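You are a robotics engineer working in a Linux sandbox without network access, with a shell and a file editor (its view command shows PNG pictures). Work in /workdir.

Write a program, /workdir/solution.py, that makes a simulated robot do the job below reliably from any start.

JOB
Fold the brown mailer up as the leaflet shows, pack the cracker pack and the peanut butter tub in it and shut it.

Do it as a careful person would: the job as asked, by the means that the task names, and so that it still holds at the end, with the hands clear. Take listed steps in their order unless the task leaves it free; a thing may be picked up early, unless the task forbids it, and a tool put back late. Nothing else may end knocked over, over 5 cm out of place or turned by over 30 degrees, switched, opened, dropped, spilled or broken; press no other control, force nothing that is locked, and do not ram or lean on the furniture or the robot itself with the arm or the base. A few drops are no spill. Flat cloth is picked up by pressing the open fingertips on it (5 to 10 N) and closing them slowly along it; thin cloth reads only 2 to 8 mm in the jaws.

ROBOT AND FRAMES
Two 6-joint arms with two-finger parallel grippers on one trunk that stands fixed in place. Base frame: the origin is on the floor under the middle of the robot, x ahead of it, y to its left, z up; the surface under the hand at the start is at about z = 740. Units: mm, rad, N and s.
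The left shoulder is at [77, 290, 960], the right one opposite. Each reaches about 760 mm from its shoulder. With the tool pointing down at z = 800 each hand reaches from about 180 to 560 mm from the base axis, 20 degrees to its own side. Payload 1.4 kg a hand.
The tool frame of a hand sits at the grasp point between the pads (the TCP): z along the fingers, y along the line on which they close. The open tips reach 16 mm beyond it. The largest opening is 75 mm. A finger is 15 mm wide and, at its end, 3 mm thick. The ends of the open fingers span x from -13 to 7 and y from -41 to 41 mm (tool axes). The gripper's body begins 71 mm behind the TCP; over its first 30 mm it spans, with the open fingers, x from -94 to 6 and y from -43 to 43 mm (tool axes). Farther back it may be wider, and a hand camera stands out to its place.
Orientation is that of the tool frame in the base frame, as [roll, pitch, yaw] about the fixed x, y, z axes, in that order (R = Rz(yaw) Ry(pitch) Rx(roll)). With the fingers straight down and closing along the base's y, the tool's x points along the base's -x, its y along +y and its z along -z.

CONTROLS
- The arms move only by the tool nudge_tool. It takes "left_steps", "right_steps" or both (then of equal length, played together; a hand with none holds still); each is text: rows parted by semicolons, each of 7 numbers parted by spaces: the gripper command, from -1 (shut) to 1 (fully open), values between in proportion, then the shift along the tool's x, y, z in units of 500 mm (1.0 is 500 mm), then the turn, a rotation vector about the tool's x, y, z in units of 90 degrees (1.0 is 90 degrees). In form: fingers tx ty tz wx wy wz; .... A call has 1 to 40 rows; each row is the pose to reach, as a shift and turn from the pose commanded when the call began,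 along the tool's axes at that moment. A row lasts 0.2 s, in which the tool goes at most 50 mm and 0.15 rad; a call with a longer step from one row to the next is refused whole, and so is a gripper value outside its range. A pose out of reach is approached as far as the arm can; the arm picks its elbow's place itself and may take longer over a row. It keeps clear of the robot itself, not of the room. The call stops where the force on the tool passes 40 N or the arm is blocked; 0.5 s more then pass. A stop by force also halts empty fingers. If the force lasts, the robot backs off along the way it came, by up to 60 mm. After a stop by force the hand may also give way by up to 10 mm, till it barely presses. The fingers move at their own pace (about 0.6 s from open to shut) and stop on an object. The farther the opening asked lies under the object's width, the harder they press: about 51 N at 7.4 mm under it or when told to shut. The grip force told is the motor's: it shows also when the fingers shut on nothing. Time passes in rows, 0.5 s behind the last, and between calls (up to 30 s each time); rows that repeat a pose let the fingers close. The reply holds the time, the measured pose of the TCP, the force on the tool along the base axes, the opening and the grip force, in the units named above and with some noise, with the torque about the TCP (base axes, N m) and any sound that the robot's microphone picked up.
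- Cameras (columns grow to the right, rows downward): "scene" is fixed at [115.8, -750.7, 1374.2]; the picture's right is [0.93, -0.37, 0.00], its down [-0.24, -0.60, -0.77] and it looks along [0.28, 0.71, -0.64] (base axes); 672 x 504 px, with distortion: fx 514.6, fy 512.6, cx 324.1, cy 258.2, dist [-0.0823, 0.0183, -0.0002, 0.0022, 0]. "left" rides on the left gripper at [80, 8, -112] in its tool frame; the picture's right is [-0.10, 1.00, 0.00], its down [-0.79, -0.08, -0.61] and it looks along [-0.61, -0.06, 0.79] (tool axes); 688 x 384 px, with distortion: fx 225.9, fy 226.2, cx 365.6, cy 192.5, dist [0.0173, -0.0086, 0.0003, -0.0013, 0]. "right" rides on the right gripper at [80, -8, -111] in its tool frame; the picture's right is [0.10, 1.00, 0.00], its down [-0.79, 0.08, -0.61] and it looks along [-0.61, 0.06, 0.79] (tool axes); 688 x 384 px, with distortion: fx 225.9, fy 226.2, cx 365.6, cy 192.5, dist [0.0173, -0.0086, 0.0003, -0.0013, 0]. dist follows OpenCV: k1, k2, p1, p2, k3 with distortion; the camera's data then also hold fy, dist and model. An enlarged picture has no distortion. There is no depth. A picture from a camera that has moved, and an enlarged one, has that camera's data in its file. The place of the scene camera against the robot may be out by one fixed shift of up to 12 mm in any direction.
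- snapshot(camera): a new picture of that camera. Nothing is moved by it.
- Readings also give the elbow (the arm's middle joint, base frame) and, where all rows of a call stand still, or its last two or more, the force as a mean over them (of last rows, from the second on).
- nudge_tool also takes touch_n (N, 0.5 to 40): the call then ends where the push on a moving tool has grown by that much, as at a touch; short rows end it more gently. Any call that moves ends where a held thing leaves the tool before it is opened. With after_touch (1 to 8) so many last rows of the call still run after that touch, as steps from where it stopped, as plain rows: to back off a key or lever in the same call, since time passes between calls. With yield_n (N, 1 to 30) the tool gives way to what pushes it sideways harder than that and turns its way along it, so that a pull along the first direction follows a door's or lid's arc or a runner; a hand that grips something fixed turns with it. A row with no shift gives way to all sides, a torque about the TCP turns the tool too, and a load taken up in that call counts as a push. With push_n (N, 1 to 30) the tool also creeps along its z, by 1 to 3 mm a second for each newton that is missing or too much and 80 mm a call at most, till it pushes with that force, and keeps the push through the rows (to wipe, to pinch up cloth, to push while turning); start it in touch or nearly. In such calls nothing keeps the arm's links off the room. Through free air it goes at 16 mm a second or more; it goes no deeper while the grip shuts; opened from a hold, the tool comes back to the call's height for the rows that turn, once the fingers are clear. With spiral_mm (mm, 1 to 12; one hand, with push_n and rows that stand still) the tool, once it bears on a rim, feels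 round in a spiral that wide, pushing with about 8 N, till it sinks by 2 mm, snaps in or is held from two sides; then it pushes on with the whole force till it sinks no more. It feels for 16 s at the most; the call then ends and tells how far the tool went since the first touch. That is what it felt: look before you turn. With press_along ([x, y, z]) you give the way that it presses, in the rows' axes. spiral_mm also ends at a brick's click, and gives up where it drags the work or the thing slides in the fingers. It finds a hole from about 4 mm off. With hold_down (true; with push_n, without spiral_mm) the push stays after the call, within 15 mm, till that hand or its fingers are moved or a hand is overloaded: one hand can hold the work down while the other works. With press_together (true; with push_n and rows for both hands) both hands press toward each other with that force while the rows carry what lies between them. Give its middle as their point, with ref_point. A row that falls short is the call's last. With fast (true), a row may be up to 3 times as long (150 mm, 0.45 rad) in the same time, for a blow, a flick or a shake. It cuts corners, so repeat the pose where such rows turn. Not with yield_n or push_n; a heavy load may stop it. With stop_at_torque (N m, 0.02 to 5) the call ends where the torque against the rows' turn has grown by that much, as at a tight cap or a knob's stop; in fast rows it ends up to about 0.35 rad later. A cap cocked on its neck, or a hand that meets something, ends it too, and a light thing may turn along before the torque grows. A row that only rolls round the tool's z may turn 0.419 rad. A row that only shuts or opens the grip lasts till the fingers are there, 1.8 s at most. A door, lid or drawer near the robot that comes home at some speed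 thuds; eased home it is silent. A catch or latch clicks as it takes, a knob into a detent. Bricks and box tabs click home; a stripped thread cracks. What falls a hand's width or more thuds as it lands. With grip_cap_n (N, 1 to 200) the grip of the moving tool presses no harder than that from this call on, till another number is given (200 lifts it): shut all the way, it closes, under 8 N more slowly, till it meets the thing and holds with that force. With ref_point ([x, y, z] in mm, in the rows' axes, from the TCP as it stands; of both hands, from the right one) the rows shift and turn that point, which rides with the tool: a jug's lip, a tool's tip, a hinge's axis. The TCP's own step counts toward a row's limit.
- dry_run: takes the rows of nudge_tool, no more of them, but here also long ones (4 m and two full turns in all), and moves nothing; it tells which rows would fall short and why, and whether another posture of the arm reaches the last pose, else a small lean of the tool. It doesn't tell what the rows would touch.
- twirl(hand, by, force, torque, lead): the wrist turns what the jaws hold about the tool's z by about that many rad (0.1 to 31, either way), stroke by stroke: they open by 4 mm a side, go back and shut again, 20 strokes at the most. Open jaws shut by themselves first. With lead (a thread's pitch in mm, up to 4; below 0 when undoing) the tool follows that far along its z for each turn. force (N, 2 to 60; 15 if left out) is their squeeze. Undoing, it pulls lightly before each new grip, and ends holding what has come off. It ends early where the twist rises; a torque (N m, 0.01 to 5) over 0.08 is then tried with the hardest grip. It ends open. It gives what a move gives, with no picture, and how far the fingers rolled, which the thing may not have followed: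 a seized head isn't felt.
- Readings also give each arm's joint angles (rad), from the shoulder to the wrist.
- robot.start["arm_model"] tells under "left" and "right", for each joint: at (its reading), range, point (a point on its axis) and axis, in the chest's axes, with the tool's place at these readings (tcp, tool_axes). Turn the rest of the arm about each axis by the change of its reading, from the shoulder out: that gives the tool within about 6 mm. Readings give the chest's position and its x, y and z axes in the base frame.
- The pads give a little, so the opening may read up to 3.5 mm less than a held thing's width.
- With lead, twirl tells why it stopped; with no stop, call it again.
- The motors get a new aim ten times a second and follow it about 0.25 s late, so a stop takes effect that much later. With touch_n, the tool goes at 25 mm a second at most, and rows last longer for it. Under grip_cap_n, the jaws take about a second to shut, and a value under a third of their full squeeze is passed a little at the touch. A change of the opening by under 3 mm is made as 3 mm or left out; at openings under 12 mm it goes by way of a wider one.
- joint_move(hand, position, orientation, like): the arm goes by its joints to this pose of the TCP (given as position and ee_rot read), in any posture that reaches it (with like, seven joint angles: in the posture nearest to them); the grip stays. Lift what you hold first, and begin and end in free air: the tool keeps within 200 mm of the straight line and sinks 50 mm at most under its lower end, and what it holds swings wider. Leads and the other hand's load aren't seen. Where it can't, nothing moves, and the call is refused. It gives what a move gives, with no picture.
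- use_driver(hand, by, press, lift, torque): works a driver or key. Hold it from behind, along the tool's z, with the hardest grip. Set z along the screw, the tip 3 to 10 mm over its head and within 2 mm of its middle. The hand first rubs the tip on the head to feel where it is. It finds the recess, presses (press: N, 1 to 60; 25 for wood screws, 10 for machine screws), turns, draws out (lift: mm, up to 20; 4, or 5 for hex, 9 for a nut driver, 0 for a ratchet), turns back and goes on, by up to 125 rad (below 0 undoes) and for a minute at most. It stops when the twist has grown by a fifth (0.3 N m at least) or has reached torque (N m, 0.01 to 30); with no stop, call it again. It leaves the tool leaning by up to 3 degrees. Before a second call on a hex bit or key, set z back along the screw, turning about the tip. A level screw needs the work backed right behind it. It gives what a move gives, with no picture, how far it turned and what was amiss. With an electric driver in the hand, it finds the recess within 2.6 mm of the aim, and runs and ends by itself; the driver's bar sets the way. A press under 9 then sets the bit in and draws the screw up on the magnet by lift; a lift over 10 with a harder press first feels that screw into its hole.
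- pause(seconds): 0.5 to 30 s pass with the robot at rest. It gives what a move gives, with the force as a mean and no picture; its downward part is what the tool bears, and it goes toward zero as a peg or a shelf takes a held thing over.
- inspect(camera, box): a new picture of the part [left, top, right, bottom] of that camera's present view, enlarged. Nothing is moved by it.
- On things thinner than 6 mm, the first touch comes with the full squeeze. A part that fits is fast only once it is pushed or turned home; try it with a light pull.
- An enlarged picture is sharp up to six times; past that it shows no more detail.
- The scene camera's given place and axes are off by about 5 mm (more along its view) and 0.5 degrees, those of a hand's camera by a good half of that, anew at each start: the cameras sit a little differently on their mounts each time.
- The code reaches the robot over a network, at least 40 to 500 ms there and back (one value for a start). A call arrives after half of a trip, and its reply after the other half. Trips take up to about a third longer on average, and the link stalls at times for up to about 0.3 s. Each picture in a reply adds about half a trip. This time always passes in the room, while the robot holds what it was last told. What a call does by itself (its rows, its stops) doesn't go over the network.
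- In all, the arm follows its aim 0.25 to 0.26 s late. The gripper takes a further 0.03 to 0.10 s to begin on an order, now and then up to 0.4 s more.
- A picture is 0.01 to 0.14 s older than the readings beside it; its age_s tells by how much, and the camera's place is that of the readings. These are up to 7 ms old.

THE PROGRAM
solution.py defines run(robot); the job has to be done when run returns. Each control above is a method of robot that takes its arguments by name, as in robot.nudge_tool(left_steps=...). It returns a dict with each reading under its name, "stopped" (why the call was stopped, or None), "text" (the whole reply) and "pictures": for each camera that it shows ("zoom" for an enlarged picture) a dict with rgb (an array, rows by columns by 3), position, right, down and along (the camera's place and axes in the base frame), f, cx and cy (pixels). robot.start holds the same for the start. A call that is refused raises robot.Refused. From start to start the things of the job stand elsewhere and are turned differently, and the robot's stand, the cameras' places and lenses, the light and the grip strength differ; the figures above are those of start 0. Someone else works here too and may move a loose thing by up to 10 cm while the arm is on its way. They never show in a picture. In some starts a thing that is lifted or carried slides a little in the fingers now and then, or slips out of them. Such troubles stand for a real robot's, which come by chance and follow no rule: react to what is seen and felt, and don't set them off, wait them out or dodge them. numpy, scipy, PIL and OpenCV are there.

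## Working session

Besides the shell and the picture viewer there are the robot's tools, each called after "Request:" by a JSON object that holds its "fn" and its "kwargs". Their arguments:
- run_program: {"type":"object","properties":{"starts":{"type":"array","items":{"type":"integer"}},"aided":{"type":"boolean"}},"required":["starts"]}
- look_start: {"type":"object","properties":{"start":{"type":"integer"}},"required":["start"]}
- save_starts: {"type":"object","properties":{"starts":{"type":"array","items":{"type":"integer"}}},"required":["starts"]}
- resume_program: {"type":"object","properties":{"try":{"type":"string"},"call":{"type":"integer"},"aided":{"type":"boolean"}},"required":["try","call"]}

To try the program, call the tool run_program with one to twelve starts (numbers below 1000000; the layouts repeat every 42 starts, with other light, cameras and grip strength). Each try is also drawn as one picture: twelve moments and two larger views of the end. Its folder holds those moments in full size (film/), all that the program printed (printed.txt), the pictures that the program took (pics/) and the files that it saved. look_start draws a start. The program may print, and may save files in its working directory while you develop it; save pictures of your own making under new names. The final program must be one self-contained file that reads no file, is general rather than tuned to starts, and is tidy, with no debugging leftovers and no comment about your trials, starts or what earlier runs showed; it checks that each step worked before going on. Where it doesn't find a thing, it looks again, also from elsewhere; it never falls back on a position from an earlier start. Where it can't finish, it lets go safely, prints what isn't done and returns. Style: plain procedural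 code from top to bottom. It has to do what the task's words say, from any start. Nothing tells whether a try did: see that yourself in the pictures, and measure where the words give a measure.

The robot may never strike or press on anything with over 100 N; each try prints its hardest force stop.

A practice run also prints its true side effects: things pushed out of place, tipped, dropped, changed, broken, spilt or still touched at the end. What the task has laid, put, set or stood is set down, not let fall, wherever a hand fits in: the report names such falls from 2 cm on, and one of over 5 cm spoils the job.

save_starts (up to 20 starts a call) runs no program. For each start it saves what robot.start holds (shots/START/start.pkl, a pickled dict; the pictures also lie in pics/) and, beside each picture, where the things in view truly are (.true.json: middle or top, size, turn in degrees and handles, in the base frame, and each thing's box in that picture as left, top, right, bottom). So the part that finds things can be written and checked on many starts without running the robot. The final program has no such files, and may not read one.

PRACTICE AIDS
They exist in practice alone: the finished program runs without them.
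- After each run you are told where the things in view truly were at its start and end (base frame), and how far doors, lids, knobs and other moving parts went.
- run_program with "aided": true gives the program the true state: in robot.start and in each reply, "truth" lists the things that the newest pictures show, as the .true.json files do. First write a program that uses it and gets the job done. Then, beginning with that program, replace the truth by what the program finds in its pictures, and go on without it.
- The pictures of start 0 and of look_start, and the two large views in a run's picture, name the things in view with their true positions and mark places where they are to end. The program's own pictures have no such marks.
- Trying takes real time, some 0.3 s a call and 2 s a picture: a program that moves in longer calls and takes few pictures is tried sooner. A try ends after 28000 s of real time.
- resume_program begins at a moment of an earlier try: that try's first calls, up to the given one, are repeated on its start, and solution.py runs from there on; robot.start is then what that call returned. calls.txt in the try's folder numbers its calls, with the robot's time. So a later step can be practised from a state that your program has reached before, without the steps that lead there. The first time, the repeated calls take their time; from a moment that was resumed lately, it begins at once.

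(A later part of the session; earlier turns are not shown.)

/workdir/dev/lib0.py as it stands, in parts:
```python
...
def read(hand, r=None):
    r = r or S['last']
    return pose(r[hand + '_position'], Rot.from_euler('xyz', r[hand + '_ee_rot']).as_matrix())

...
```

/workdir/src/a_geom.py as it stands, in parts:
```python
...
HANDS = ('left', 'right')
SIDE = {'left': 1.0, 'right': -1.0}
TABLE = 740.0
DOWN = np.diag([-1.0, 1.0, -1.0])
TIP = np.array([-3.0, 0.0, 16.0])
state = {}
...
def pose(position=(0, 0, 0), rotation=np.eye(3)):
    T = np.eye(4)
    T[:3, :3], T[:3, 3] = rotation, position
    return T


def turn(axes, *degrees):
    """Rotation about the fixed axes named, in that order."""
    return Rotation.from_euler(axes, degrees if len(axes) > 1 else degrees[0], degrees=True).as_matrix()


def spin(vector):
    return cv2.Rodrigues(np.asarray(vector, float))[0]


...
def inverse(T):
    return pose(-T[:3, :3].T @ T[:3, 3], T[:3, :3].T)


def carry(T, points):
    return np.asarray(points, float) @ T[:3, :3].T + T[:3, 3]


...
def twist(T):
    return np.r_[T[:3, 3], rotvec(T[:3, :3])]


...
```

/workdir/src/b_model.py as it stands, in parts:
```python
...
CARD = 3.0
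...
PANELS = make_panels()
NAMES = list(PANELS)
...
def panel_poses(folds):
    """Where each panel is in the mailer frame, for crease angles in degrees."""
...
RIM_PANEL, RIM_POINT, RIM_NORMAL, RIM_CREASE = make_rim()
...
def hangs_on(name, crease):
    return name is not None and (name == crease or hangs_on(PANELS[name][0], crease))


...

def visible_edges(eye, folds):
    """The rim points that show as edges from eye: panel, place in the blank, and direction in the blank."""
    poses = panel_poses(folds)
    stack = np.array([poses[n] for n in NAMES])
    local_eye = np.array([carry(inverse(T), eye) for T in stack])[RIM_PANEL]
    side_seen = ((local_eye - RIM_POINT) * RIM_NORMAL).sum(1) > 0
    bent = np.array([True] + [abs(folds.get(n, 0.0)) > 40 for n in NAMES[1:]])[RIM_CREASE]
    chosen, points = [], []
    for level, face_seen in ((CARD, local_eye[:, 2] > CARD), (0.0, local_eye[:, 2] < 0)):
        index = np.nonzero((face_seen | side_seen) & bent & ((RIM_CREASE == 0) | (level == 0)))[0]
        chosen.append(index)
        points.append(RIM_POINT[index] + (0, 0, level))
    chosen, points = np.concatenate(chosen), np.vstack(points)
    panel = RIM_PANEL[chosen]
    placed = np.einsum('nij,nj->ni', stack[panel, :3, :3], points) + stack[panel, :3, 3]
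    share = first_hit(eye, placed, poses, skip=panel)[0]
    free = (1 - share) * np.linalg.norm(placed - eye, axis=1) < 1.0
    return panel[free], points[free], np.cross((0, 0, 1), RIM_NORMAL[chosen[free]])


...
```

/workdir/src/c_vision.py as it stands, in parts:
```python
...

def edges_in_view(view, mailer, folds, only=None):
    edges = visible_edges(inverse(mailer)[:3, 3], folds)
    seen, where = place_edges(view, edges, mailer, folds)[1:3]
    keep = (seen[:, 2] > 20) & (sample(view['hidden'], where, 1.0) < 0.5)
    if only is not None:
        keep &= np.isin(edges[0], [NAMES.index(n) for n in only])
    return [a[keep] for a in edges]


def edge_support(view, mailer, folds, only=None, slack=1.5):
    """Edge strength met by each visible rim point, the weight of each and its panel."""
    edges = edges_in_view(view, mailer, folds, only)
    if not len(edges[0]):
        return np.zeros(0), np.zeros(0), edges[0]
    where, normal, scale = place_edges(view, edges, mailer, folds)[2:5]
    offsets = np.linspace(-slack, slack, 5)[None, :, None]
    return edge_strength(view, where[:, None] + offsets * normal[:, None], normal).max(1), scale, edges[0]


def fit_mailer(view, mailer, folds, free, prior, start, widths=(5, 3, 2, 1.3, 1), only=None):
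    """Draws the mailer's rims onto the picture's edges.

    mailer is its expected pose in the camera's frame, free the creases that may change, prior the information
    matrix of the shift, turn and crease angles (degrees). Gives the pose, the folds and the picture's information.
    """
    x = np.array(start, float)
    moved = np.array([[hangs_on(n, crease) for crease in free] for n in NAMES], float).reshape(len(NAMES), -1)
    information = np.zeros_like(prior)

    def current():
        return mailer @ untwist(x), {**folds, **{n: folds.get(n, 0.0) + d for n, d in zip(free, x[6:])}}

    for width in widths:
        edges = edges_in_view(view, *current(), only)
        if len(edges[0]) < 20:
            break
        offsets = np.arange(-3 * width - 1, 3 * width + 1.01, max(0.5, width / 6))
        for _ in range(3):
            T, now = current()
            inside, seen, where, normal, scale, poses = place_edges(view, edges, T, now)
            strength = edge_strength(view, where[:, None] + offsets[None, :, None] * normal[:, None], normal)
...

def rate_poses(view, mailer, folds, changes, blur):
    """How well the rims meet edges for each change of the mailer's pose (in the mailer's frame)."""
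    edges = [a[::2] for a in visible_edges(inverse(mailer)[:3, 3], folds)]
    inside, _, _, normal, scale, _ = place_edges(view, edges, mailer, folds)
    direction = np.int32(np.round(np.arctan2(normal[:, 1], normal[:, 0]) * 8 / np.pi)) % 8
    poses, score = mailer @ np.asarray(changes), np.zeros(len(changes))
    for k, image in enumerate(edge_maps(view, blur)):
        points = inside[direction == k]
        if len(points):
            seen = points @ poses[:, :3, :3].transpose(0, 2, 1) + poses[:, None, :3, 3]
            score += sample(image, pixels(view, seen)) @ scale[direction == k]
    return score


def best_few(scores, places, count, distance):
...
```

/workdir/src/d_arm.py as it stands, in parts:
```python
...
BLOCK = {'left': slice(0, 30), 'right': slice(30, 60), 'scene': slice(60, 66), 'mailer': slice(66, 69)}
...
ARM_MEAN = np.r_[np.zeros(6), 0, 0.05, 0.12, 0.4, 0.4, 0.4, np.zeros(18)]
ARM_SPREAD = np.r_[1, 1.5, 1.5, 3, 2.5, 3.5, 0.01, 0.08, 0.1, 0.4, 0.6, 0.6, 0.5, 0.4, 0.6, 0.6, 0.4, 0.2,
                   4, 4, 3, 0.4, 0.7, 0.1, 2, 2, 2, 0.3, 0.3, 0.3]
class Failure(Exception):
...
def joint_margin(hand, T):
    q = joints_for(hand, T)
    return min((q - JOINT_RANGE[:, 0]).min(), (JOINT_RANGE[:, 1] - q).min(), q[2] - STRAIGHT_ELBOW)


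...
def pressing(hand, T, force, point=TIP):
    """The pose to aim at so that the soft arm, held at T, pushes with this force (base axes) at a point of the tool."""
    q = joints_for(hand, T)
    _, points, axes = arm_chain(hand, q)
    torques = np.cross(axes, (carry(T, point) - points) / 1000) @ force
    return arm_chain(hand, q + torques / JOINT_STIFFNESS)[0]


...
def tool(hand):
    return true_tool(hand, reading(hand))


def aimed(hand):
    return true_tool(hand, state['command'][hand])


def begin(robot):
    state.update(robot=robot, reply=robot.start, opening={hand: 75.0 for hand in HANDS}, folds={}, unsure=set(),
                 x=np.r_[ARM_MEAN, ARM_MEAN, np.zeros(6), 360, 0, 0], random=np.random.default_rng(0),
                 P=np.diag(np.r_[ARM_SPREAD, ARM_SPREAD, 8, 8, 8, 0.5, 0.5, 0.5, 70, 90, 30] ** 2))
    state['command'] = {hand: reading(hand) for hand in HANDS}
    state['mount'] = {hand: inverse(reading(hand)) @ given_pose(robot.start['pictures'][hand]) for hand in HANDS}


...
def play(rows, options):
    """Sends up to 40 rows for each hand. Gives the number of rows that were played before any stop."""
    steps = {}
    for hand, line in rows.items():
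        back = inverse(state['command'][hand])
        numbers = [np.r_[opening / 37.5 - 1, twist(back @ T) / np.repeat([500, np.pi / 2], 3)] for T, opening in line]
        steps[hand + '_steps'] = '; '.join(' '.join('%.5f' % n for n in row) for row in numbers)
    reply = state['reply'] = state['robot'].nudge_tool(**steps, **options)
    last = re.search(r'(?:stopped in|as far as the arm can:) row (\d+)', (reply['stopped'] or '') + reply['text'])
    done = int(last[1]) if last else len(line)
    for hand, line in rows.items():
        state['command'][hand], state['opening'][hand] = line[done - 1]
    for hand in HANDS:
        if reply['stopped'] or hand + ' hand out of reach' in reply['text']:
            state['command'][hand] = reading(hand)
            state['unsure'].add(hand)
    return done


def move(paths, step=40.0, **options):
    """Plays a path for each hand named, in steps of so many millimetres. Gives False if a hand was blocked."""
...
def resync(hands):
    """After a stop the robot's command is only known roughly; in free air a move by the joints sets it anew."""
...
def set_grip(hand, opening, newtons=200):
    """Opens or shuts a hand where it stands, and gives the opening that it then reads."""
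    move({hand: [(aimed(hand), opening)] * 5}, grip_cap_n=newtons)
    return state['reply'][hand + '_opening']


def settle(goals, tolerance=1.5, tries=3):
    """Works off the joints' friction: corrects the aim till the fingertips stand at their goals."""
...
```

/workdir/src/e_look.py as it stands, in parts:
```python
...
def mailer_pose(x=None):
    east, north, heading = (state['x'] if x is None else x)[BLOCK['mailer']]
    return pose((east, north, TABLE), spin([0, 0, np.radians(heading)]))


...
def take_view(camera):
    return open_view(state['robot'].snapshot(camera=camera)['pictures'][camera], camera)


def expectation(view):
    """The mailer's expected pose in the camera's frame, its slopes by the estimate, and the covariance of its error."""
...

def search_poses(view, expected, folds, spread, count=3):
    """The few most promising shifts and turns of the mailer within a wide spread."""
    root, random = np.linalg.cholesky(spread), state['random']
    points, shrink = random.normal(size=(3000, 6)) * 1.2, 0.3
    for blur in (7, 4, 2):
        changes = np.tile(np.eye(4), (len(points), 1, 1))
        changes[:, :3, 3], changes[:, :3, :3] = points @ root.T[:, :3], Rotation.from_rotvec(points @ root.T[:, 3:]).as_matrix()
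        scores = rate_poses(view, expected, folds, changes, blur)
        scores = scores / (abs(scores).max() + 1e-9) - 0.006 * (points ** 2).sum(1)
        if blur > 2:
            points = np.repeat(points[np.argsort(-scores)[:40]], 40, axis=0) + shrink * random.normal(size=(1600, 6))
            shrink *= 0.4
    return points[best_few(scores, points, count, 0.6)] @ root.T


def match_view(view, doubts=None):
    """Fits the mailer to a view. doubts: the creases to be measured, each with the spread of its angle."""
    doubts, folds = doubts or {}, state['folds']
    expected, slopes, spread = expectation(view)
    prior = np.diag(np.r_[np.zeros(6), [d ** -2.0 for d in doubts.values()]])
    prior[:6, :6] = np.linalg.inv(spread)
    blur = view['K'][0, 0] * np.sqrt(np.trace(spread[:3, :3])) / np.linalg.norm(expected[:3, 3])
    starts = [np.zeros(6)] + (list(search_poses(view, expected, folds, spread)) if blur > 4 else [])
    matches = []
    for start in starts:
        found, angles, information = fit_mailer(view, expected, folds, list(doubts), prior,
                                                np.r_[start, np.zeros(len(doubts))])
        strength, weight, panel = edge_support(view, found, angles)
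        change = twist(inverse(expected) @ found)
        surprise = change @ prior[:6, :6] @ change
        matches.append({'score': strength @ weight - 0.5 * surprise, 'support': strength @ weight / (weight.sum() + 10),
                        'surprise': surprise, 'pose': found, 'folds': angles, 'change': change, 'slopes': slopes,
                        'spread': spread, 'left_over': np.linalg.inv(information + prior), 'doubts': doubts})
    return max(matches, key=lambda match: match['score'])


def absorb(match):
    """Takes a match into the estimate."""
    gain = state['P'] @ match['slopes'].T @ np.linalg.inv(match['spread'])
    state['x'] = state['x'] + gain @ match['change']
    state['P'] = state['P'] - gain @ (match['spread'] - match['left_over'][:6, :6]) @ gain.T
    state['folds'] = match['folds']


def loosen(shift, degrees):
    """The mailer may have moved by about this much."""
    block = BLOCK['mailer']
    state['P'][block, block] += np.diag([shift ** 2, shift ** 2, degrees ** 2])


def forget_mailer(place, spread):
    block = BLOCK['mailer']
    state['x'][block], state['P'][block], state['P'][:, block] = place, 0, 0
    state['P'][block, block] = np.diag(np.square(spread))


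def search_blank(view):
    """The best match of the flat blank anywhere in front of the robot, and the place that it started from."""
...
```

```bash
cd /workdir; cp -r src /tmp/src_ctx6; mkdir -p dev/old; cp -r src dev/old/src_ctx6
python3 - <<'E'
import re
def sub(f,a,b):
    s=open(f).read(); assert s.count(a)==1,(f,a,s.count(a)); open(f,'w').write(s.replace(a,b))
sub('src/c_vision.py',"def rate_poses(view, mailer, folds, changes, blur):","def rate_poses(view, mailer, folds, changes, blur, only=NAMES):")
sub('src/c_vision.py',"    edges = [a[::2] for a in visible_edges(inverse(mailer)[:3, 3], folds)]\n","    edges = [a[::2] for a in visible_edges(inverse(mailer)[:3, 3], folds, only)]\n")
sub('src/c_vision.py',"def edges_in_view(view, mailer, folds, only=None):\n    edges = visible_edges(inverse(mailer)[:3, 3], folds)","def edges_in_view(view, mailer, folds, only=NAMES):\n    edges = visible_edges(inverse(mailer)[:3, 3], folds, only)")
sub('src/c_vision.py',"    if only is not None:\n        keep &= np.isin(edges[0], [NAMES.index(n) for n in only])\n","")
sub('src/c_vision.py',"def edge_support(view, mailer, folds, only=None, slack=1.5):","def edge_support(view, mailer, folds, only=NAMES, slack=1.5):")
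sub('src/c_vision.py',"prior, start, widths=(5, 3, 2, 1.3, 1), only=None):","prior, start, only=NAMES):")
sub('src/c_vision.py',"    for width in widths:","    for width in (5, 3, 2, 1.3, 1):")
sub('src/b_model.py','''def visible_edges(eye, folds):
    """The rim points that show as edges from eye''','''def visible_edges(eye, folds, only):
    """The rim points of the panels named that show as edges from eye''')
sub('src/b_model.py',"    chosen, points = [], []\n","    wanted = bent & np.isin(NAMES, only)[RIM_PANEL]\n    chosen, points = [], []\n")
sub('src/b_model.py',"(face_seen | side_seen) & bent &","(face_seen | side_seen) & wanted &")
sub('src/e_look.py',"def search_poses(view, expected, folds, spread, count=3):","def search_poses(view, expected, spread, only):")
sub('src/e_look.py',"rate_poses(view, expected, folds, changes, blur)","rate_poses(view, expected, state['folds'], changes, blur, only)")
sub('src/e_look.py',"best_few(scores, points, count, 0.6)","best_few(scores, points, 3, 0.6)")
sub('src/e_look.py','''def match_view(view, doubts=None):
    """Fits the mailer to a view. doubts: the creases to be measured, each with the spread of its angle."""
    doubts, folds = doubts or {}, state['folds']
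    expected, slopes, spread = expectation(view)
    prior = np.diag(np.r_[np.zeros(6), [d ** -2.0 for d in doubts.values()]])
''','''def match_view(view, only=NAMES, near=None):
    """Fits the panels named to a view, letting the folded creases give a little. near: a pose to start from."""
    folds = state['folds']
    expected, slopes, spread = expectation(view)
    prior = np.diag(np.r_[np.zeros(6), np.full(len(folds), 3.0 ** -2)])
''')
sub('src/e_look.py',"    starts = [np.zeros(6)] + (list(search_poses(view, expected, folds, spread)) if blur > 4 else [])\n",
"""    starts = [np.zeros(6) if near is None else twist(inverse(expected) @ near)]
    if near is None and blur > 4:
        starts += list(search_poses(view, expected, spread, only))
""")
sub('src/e_look.py',"""        found, angles, information = fit_mailer(view, expected, folds, list(doubts), prior,
                                                np.r_[start, np.zeros(len(doubts))])
        strength, weight, panel = edge_support(view, found, angles)
""","""        found, angles, information = fit_mailer(view, expected, folds, list(folds), prior,
                                                np.r_[start, np.zeros(len(folds))], only)
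        strength, weight, _ = edge_support(view, found, angles, only)
""")
sub('src/e_look.py',", 'doubts': doubts})","})")
open('src/e_look.py','a').write('''

def without(creases):
    return [name for name in NAMES if not any(hangs_on(name, crease) for crease in creases)]


def evidence(views, poses, folds, only):
    total = 0.0
    for view, T in zip(views, poses):
        strength, weight, _ = edge_support(view, T, folds, only)
        total += (strength - 0.3) @ weight
    return total


def fit_views(views, ranges):
    """Places the mailer by its steady panels, tries each angle of the creases in ranges, then fits all together."""
    x, P, pending = state['x'], state['P'], list(ranges)
    matches = [match_view(view, without(pending)) for view in views]
    best = max(matches, key=lambda match: match['score'])
    absorb(best)
    poses = [(match if match is best else match_view(view, without(pending)))['pose'] for view, match in zip(views, matches)]
    for name, (low, high) in ranges.items():
        pending.remove(name)
        trials = [{**state['folds'], name: angle} for angle in np.arange(low, high + 1, 3.0)]
        state['folds'] = max(trials, key=lambda folds: evidence(views, poses, folds, without(pending)))
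    state.update(x=x, P=P)
    supports = []
    for view, T in zip(views, poses):
        match = match_view(view, near=T)
        absorb(match)
        supports.append(match['support'] if match['surprise'] < 40 else 0.0)
    return np.mean(supports)


def look(ranges=None, cameras=HANDS):
    """Finds the mailer anew. ranges: creases to be measured, each with the least and greatest angle it may have."""
    views = [take_view(camera) for camera in cameras]
    before, results = {key: state[key] for key in ('x', 'P', 'folds')}, []
    for shift, degrees in ((0, 0), (20, 7), (55, 18)):
        state.update(before)
        loosen(shift, degrees)
        support = fit_views(views, ranges or {})
        results.append((support - shift / 2000, {key: state[key] for key in before}))
        if support > 0.58:
            break
    support, best = max(results, key=lambda result: result[0])
    state.update(best if support > 0.33 else before)
    return support > 0.33
''')
sub('src/e_look.py',"""    block = BLOCK['mailer']
    state['P'][block, block] += np.diag([shift ** 2, shift ** 2, degrees ** 2])
""","""    state['P'] = state['P'] + np.diag(np.r_[np.zeros(66), shift, shift, degrees] ** 2)
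""")
sub('src/d_arm.py',"unsure=set(),","unsure=set(), clicks=0,")
sub('src/d_arm.py',"    done = int(last[1]) if last else len(line)\n","    done = int(last[1]) if last else len(line)\n    state['clicks'] += reply['text'].count('click')\n")
E
cat > src/f_hands.py <<'E'


# ---------------------------------------------------------------- hand poses and plain moves

ON_TABLE = pose((0, 0, TABLE))
VIEWPOINTS = ((-30, 155, 130, 35, 20, 10), (-50, 130, 170, 15, 10, 15), (-10, 190, 150, 60, 25, 10))


def other(hand):
    return HANDS[1 - HANDS.index(hand)]


def polar(radius, degrees):
    return radius * np.array([np.cos(np.radians(degrees)), np.sin(np.radians(degrees))])


def fold(name):
    return state['folds'].get(name, 0.0)


def mailer_place():
    return state['x'][BLOCK['mailer']].copy()


def spot(hand, u, w, z, yaw=0.0, out=0.0, lean=0.0, frame=None):
    """The pose with the fingertips at u, w (towards the hand's own side) and z of the mailer.

    In degrees: yaw turns the fingers' heel inwards, out tips the hand to its own side, lean tips it to the robot.
    """
    s = SIDE[hand]
    R = turn('zyx', -s * yaw, -lean, -s * out) @ DOWN
    return (mailer_pose() if frame is None else frame) @ pose(np.array([u, s * w, z]) - R @ TIP, R)


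def tip_place(hand):
    """The fingertips' u, w and z."""
    return carry(inverse(mailer_pose()) @ tool(hand), TIP) * (1, SIDE[hand], 1)


def raised(T, height):
    return pose((0, 0, height)) @ T


def backed(T, distance):
    return T @ pose((0, 0, -distance))


def within_reach(hand, T):
    """T, tipped about the fingertips towards the shoulder as far as the arm needs."""
    tip = carry(T, TIP)
    axis = np.cross(tip - (60, 300 * SIDE[hand], 0), (0, 0, 1))
    for degrees in range(0, 50, 2):
        tipped = pose(tip, spin(np.radians(degrees) * axis / np.linalg.norm(axis))) @ pose(-tip) @ T
        if joint_margin(hand, tipped) > 0.12:
            break
    return tipped


def pushing(hand, T, force):
    """The aim for pushing at T with a force given along u, w and z."""
    return pressing(hand, T, mailer_pose()[:3, :3] @ np.multiply(force, (1, SIDE[hand], 1)))


def press_down(goals, newtons):
    """Lands the fingertips gently on their places and leaves them pressing there."""
    move({hand: raised(T, 18) for hand, T in goals.items()}, step=25)
    move({hand: [T, pressing(hand, T, (0, 0, -newtons))] for hand, T in goals.items()}, step=6)


def lift_off(hands, height):
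    move({hand: [tool(hand), raised(tool(hand), 12), within_reach(hand, raised(tool(hand), height))] for hand in hands}, step=20)


def let_go(hand, opening):
    """Takes the load off the arm, so that it doesn't spring away, and opens the hand."""
    move({hand: [tool(hand)] * 2}, step=8)
    set_grip(hand, opening)


def stand_back(hands=HANDS, viewpoint=VIEWPOINTS[0]):
    move({hand: (within_reach(hand, spot(hand, *viewpoint)), 0) for hand in hands})
    resync(hands)


def measure(ranges=None, hands=HANDS):
    """Takes the hands back and looks at the mailer, from other places too if need be."""
    loosen(4, 2)
    for viewpoint in VIEWPOINTS:
        stand_back(hands, viewpoint)
        if look(ranges, hands):
            return
    raise Failure('the mailer can no longer be made out')
E
cat > src/g_survey.py <<'E'


# ---------------------------------------------------------------- finding and placing the blank

def find_blank():
    for x, y, yaw in ((330, 130, 35), (300, 200, 60), (380, 110, 15)):
        move({hand: (spot(hand, x, y, 170, yaw, frame=ON_TABLE), 0) for hand in HANDS})
        views = [take_view(camera) for camera in HANDS]
        match, place = max((search_blank(view) for view in views), key=lambda pair: pair[0]['score'])
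        forget_mailer(place, (18, 18, 5))
        absorb(match)
        if min(match_view(view)['support'] for view in views) > 0.3:
            for view in views:
                absorb(match_view(view))
            return
        state['x'][:60], state['P'] = np.r_[ARM_MEAN, ARM_MEAN], np.diag(np.r_[ARM_SPREAD, ARM_SPREAD, np.ones(9)] ** 2)
    raise Failure('the mailer was not found')


def survey(*viewpoints):
    """Looks at the flat blank from several poses, which also tells how far off the arms' readings are."""
    for viewpoint in viewpoints:
        frame = pose(mailer_pose()[:3, 3])
        move({hand: (within_reach(hand, spot(hand, *viewpoint, frame)), 0) for hand in HANDS})
        look()


def slide_mailer(goal):
    """Drags the blank to goal (x, y, turn) under both hands' fingertips, which turn along with it."""
    frames = [pose((x, y, TABLE), turn('z', heading)) for x, y, heading in np.linspace(mailer_place(), goal, 6)]
    paths = {hand: [within_reach(hand, spot(hand, 0, 140, CARD, 35, 0, 0, frame)) for frame in frames] for hand in HANDS}
    move({hand: (within_reach(hand, raised(path[0], 60)), 0) for hand, path in paths.items()})
    press_down({hand: path[0] for hand, path in paths.items()}, 4)
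    pulls = {hand: carry(path[-1], TIP) - carry(path[-2], TIP) for hand, path in paths.items()}
    move({hand: [pressing(hand, T, 2.4 * pulls[hand] / (np.linalg.norm(pulls[hand]) + 0.5) - (0, 0, 4)) for T in path[1:]]
          for hand, path in paths.items()}, step=12)
    left, right = (carry(tool(hand), TIP)[:2] for hand in HANDS)
    lift_off(HANDS, 60)
    forget_mailer((*(left + right) / 2, np.degrees(np.arctan2(right[0] - left[0], left[1] - right[1]))), (7, 7, 4))


def square_blank():
    """Lays the blank straight before the robot, short of the leaflet behind it and of the table's edge."""
    x = mailer_place()[0]
    goal = np.array([max(min(x + 10, 370), x - 35), 0, 0])
    for viewpoints in (((-30, 130, 70, 0, 40, 0), (20, 110, 140, 40, 0, 20)), ((20, 150, 60, 70, 10, -10),), VIEWPOINTS[:1]):
        if (abs(mailer_place() - goal) > (10, 12, 3)).any():
            slide_mailer(goal)
        survey(*viewpoints)
    if (abs(mailer_place() - goal) > (20, 30, 8)).any():
        raise Failure('the blank could not be laid straight')
E
cat > src/h_walls.py <<'E'


# ---------------------------------------------------------------- raising flat panels

def about_crease(T, name, degrees):
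    """T carried round with a panel as that is turned on by so many degrees."""
    _, point, axis, _ = PANELS[name]
    crease = mailer_pose() @ panel_poses(state['folds'])[name] @ pose((*point, CARD / 2))
    return crease @ pose(rotation=spin(np.radians(degrees) * np.r_[axis, 0.0])) @ inverse(crease) @ T


def prise(hand, astride, name):
    """Lifts a flat panel: one finger presses behind its crease, the other grips its edge, and the wrist turns."""
    place = inverse(mailer_pose()) @ astride
    thumb = min((TIP + (0, 39, 0), TIP - (0, 39, 0)), key=lambda p: np.linalg.norm(carry(place, p)[:2]))
    move({hand: (raised(astride, 90), 75)})
    move({hand: raised(astride, 10)}, step=25)
    settle({hand: raised(astride, 8)}, 1.0)
    lag = (carry(aimed(hand), TIP) - carry(tool(hand), TIP)) * (1, 1, 0)
    move({hand: [pose(lag) @ astride, pressing(hand, astride, (0, 0, -18), 0.35 * thumb + 0.65 * TIP)]}, step=5)
    set_grip(hand, 50, 12)
    start = pose(carry(tool(hand), TIP) - carry(astride, TIP) + (0, 0, 2)) @ astride
    arc = [about_crease(start, name, angle) for angle in np.linspace(0, 50, 10)]
    move({hand: [pressing(hand, T, (0, 0, -18), thumb) for T in arc]}, step=6)
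    set_grip(hand, 75)
    move({hand: [tool(hand), raised(arc[-2], 22), raised(arc[4], 60), raised(astride, 100)]}, step=15)


def push_over(hand, at, crease, length, start, stiffness, newtons, dwell):
    """Takes a raised panel by its edge with the pad of one finger and folds it flat onto its neighbour.

    at(s, z, opening) is the hand's pose with that finger s out from the mailer's middle and z high;
    stiffness is the force at the edge for each degree that the crease is strained.
    """
    inward = carry(at(0, 0, 0), TIP) - carry(at(1, 0, 0), TIP)

    def pad_at(s, z, opening, force=(0, 0)):
        return pressing(hand, at(s, z, opening), force[0] * inward - (0, 0, force[1])), opening

    overlap = min(15, length * np.sin(np.radians(start)) - 7)
    path = []
    for degrees in np.r_[np.linspace(start, 90, 8), 105, 120, 135, 150, 165, 176]:
        spring = stiffness * min(degrees - start, 11 + 0.4 * degrees) * (1 if degrees <= 90 else 1.3)
        force = polar(spring, degrees - 90) + polar(np.interp(degrees, (35, 70), (3.5, 0)), degrees)
        s, z = polar(length, degrees) + (1, -overlap) if degrees <= 90 else polar(length - 16, degrees) + (0, 3)
        path.append(pad_at(crease + s, z, np.interp(degrees, (25, 75), (70, 32)), force))
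    s, z = polar(length, start) + (crease + 10, -overlap)
    move({hand: [pad_at(s, 95, 70), pad_at(s, z + 12, 70)]}, step=25)
    flat = crease - length + 16
    move({hand: [pad_at(s, z, 70)] + path + [pad_at(flat + 4, 5, 32, (0, newtons))] * dwell
          + [pad_at(flat, 8, 32), pad_at(flat + 12, 40, 32), pad_at(crease + 8, 60, 50), pad_at(crease + 14, 100, 50)]}, step=7)


def prise_up(hand, astride, name):
    """Prises a flat panel till it stays high enough for a finger to get hold of."""
    for _ in range(4):
        if fold(name) > 11:
            return
        prise(hand, astride(), name)
        measure({name: (0, 39)})
    if fold(name) <= 11:
        raise Failure('the %s panel could not be lifted' % name)


def fold_back_ear(hand):
    """Folds a back ear right over onto its wall, from where it springs back to upright."""
    name, holder = hand + ' back ear', other(hand)
    lean = np.interp(mailer_place()[0], (330, 410), (18, 26))

    def at(s, z, opening):
        return spot(hand, 95, *((s, z) - polar(opening / 2, -10)), 0, 10, lean)

    for attempt in range(3):
        prise_up(hand, lambda: spot(hand, 92, 135, 2.5, 0, 2.2, lean), name)
        hold = spot(holder, 95, 40, CARD, 0, 15, lean)
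        move({holder: raised(hold, 100)})
        press_down({holder: hold}, 18)
        push_over(hand, at, 105, 61.5, fold(name), 0.03, 4, 1 + 3 * attempt)
        lift_off([holder], 100)
        measure({name: (0, 111)})
        if fold(name) > 83:
            return
    raise Failure('the %s does not stay up' % name)


# ---------------------------------------------------------------- the front wall and its ears

def fold_front_wall():
    """Folds the front wall right over onto the floor, from where it springs back to upright."""
    def at(s, z, opening):
        return spot('right', opening / 2 - s, 65, z, 90, 25)

    for attempt in range(3):
        prise_up('right', lambda: spot('right', -101, 50, 1.5, 90, 0, 2.2), 'front')
        hold = spot('left', 30, 55, CARD, 90, 25)
        move({'left': raised(hold, 110), 'right': spot('right', -100, 90, 110, 90, 20)})
        press_down({'left': hold}, 25)
        push_over('right', at, 66.5, 68, min(fold('front'), 85), 0.085, 18, 10 + 10 * attempt)
        lift_off(['left'], 110)
        measure({'front': (9, 111), 'left front ear': (-69, 9), 'right front ear': (-69, 9)})
        if fold('front') > 86:
            return
    raise Failure('the front wall does not stay up')


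def on_front_wall(hand, w):
    return spot(hand, -72.5, w, 42, 90, 27, 8)


def hold_front_wall(hand):
    grasp = on_front_wall(hand, 63)
    move({hand: [(raised(grasp, 60), 40), raised(grasp, 35)]})
    move({hand: grasp}, step=15)
    set_grip(hand, 0)
    move({hand: pressing(hand, tool(hand), (0, 0, -10))}, step=8)


def ear_jaws(hand, degrees, z=38):
    """One finger behind a front ear that stands at this angle, the other in front of the wall."""
    w, u = polar(42, degrees) + (105, -72) + polar(6, degrees - 90)
    front = min(u, -86)
    return spot(hand, (u + front) / 2, w, z, 90, 27, 4), u - front


def fold_front_ear(hand):
    """Sweeps a front ear round with one finger and squeezes it against the wall, which the other hand holds."""
    name, holder = hand + ' front ear', other(hand)
    for attempt in range(3):
        start, shut = fold(name) - 22, on_front_wall(hand, 64)
        hold_front_wall(holder)
        move({hand: [ear_jaws(hand, start, 100), ear_jaws(hand, start, 75)]}, step=30)
        move({hand: [ear_jaws(hand, degrees) for degrees in np.linspace(start, 165, 12)]}, step=8)
        move({hand: [(shut, 20)] + [(shut, 0)] * (3 + 3 * attempt) + [(shut, 22)] * 2
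              + [ear_jaws(hand, degrees) for degrees in (165, 150, 130, 110, 90, 70)] + [ear_jaws(hand, 70, 100)]}, step=12)
        let_go(holder, 36)
        lift_off([holder], 60)
        measure({'front': (60, 102), name: (-60, 111)})
        if fold(name) > 83:
            return
    raise Failure('the %s does not stay in' % name)


# ---------------------------------------------------------------- the back wall

def take_back_ear(hand, lean):
    u, z = polar(54, fold('back') + 46) + (66.5, 1.5)
    grasp = spot(hand, u, 105, z, lean=lean)
    move({hand: (within_reach(hand, raised(grasp, 60)), 36)})
    move({hand: [within_reach(hand, raised(grasp, 35)), grasp]}, step=15)
    settle({hand: grasp})
    return set_grip(hand, 0) > 1.2


def leave_back_ear(hand):
    let_go(hand, 36)
    move({hand: [backed(tool(hand), 45), pose((0, 20 * SIDE[hand], 30)) @ backed(tool(hand), 60)]}, step=20)


def turn_back_wall(hand, degrees, newtons, x=None):
    """Turns the wall by the ear that the hand holds, pressing the floor on the table, and drags the mailer to x."""
    start, way = tool(hand), 0.0 if x is None else x - mailer_place()[0]
    move({hand: [pressing(hand, pose((way * share ** 2, 0, 0)) @ about_crease(start, 'back', share * (degrees - fold('back'))), (0, 0, -newtons))
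                 for share in np.linspace(0, 1, 9)]}, step=6)
    state['folds'] = {'lid': -5.0, 'flap': 0.0, **state['folds'], 'back': degrees}
    state['x'][66] += way
    loosen(abs(way) / 4, abs(way) / 15)


def lift_back_wall(x):
    """The right hand takes the wall as far up as its wrist goes and keeps hold of it."""
    lean = np.interp(mailer_place()[0], (284, 408), (-12, 8))
    for _ in range(3):
        if take_back_ear('right', lean):
            turn_back_wall('right', min(64, fold('back') + 56 - lean), 5, x)
            return
        leave_back_ear('right')
        measure()
    raise Failure('the back wall could not be taken hold of')


def make_room_in_front():
    """Near the robot, the lid has to be off the table before the blank can go farther out towards the leaflet."""
    for _ in range(3):
        if mailer_place()[0] > 335:
            return
        lift_back_wall(358)
        leave_back_ear('right')
        measure({'back': (0, 45)})
    if mailer_place()[0] < 325:
        raise Failure('the mailer lies too near the robot')


def hold_back_wall():
    """Leaves the left hand holding the back wall just short of upright and the mailer down."""
    lift_back_wall(380)
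    measure({'back': (30, 75)}, ['left'])
    if not take_back_ear('left', fold('back') - 55):
        raise Failure('the back wall could not be handed over')
    leave_back_ear('right')
    stand_back(['right'])
    for _ in range(4):
        turn_back_wall('left', 86, 15)
        measure({'back': (70, 100)}, ['right'])
        if 84 < fold('back') < 88.5:
            return
E
cat > src/i_roll.py <<'E'


# ---------------------------------------------------------------- rolling the side walls

OUTER, INNER = 1, -1


def finger_at(hand, which, w, z, opening, out, inward=0, down=0):
    """The aim and opening that put the outer or the inner fingertip at w and z, pushing inwards and down."""
    w, z = (w, z) - which * polar(opening / 2, -out)
    force = mailer_pose()[:3, :3] @ (0, -SIDE[hand] * inward, -down)
    return pressing(hand, spot(hand, 8, w, z, 0, out, 25), force, TIP + (0, which * SIDE[hand] * opening / 2, 0)), opening


def finger_place(hand, which):
    tip = TIP + (0, which * SIDE[hand] * state['reply'][hand + '_opening'] / 2, 0)
    return carry(inverse(mailer_pose()) @ tool(hand), tip) * (1, SIDE[hand], 1)


def raise_side(hand):
    """The other hand tips the tray, so that a finger gets under the side's edge and can raise it."""
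    keeper = other(hand)
    level, edge = aimed(keeper), mailer_pose() @ pose((0, SIDE[keeper] * 108, 0))
    move({keeper: edge @ pose(rotation=turn('x', 5 * SIDE[keeper] * -1)) @ inverse(edge) @ level}, step=5)
    move({hand: [finger_at(hand, OUTER, 280, 90, 75, 40), finger_at(hand, OUTER, 275, 22, 75, 40)]}, step=25)
    move({hand: [finger_at(hand, OUTER, 268, 5, 75, 40), finger_at(hand, OUTER, 234, 5, 75, 40)]}, step=8)
    move({keeper: level, hand: finger_at(hand, OUTER, 234, 18, 75, 40)}, step=5)
    move({hand: [finger_at(hand, OUTER, *polar(radius, degrees) + (108.3, 1.5), 75, out, 3 * np.sin(np.radians(degrees)))
                 for radius, degrees, out in ((127, 22, 40), (124, 45, 40), (114, 65, 35), (100, 80, 27), (90, 89, 20))]}, step=8)


def break_top_crease(hand):
    """Pushes just above the narrow top strip, which a push on the far edge would leave straight."""
    move({hand: raised(aimed(hand), 90 - finger_place(hand, OUTER)[2])}, step=5)
    move({hand: [finger_at(hand, OUTER, w, z, 75, 20, inward, down)
                 for w, z, inward, down in ((105, 88, 6, 6), (101, 86, 8, 12), (96, 83, 7, 14), (92, 77, 4, 15))]}, step=5)
    move({hand: [finger_at(hand, OUTER, w, z, 75, out)
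                 for w, z, out in ((92, 76, 20), (105, 90, 20), (150, 90, 30), (175, 110, 30), (180, 160, 30))]}, step=12)


def roll_inner_wall(hand):
    """Takes the inner wall over the ears and down with the inner finger, while the outer one meets the outer wall."""
    move({hand: [finger_at(hand, INNER, 200, 160, 40, 35), finger_at(hand, INNER, 190, 100, 40, 35)]}, step=20)
    move({hand: [finger_at(hand, INNER, w, z, opening, out, down=down) for w, z, opening, out, down in (
        (150, 100, 60, 35, 0), (110, 110, 70, 35, 0), (75, 108, 75, 35, 1), (54, 94, 75, 30, 2), (46, 76, 75, 25, 2),
        (47, 55, 70, 15, 3), (55, 37, 60, 5, 3), (66, 24, 48, 0, 3), (75, 17, 38, 0, 3), (84, 16, 28, 0, 0),
        (92, 17, 19, 0, -2))]}, step=7)


def seat_tabs(hand):
    """Squeezes the double wall lightly till the tabs stand over their slots, then slides the grip down till they click."""
    for _ in range(3):
        move({hand: [tool(hand)] * 2}, step=8)
        for _ in range(6):
            set_grip(hand, 14)
            if set_grip(hand, 8.5) < 9.6 and state['reply'][hand + '_grip_force'] < 14:
                break
        start = tool(hand)
        for newtons in (14, 20):
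            if state['clicks'] < 2:
                move({hand: [pushing(hand, start, (0, 0, -newtons))] * 2}, step=4)
        if state['clicks'] >= 2:
            return True
        let_go(hand, 16)
        move({hand: spot(hand, 8, 104, 20, lean=25)}, step=5)
    return False


def on_side_wall(hand):
    return spot(hand, 8, 105, 28, lean=22)


def hold_side_wall(hand):
    move({hand: [(backed(on_side_wall(hand), 95), 45), backed(on_side_wall(hand), 60)]})
    move({hand: on_side_wall(hand)}, step=15)
    set_grip(hand, 0)
    move({hand: pushing(hand, tool(hand), (0, 0, -15))}, step=6)


def leave_side_wall(hand):
    let_go(hand, 40)
    move({hand: backed(tool(hand), 90)}, step=15)


def roll_side(hand):
    state['clicks'] = 0
    raise_side(hand)
    break_top_crease(hand)
    roll_inner_wall(hand)
    latched = seat_tabs(hand)
    leave_side_wall(hand)
    if not latched:
        raise Failure('the tabs of the %s wall did not click into their slots' % hand)
    state['folds'] = {**state['folds'], hand + ' outer': 90.0, hand + ' top': 81.0, hand + ' inner': 99.0}


def change_holder():
    measure(hands=['right'])
    hold_side_wall('right')
    leave_back_ear('left')
    measure(hands=['left'])
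E
sed -i "s/turn('x', 5 \* SIDE\[keeper\] \* -1)/turn('x', 5 * SIDE[hand])/" src/i_roll.py; grep -n "turn('x'" src/i_roll.py
```

```text
24:    move({keeper: edge @ pose(rotation=turn('x', 5 * SIDE[hand])) @ inverse(edge) @ level}, step=5)
```

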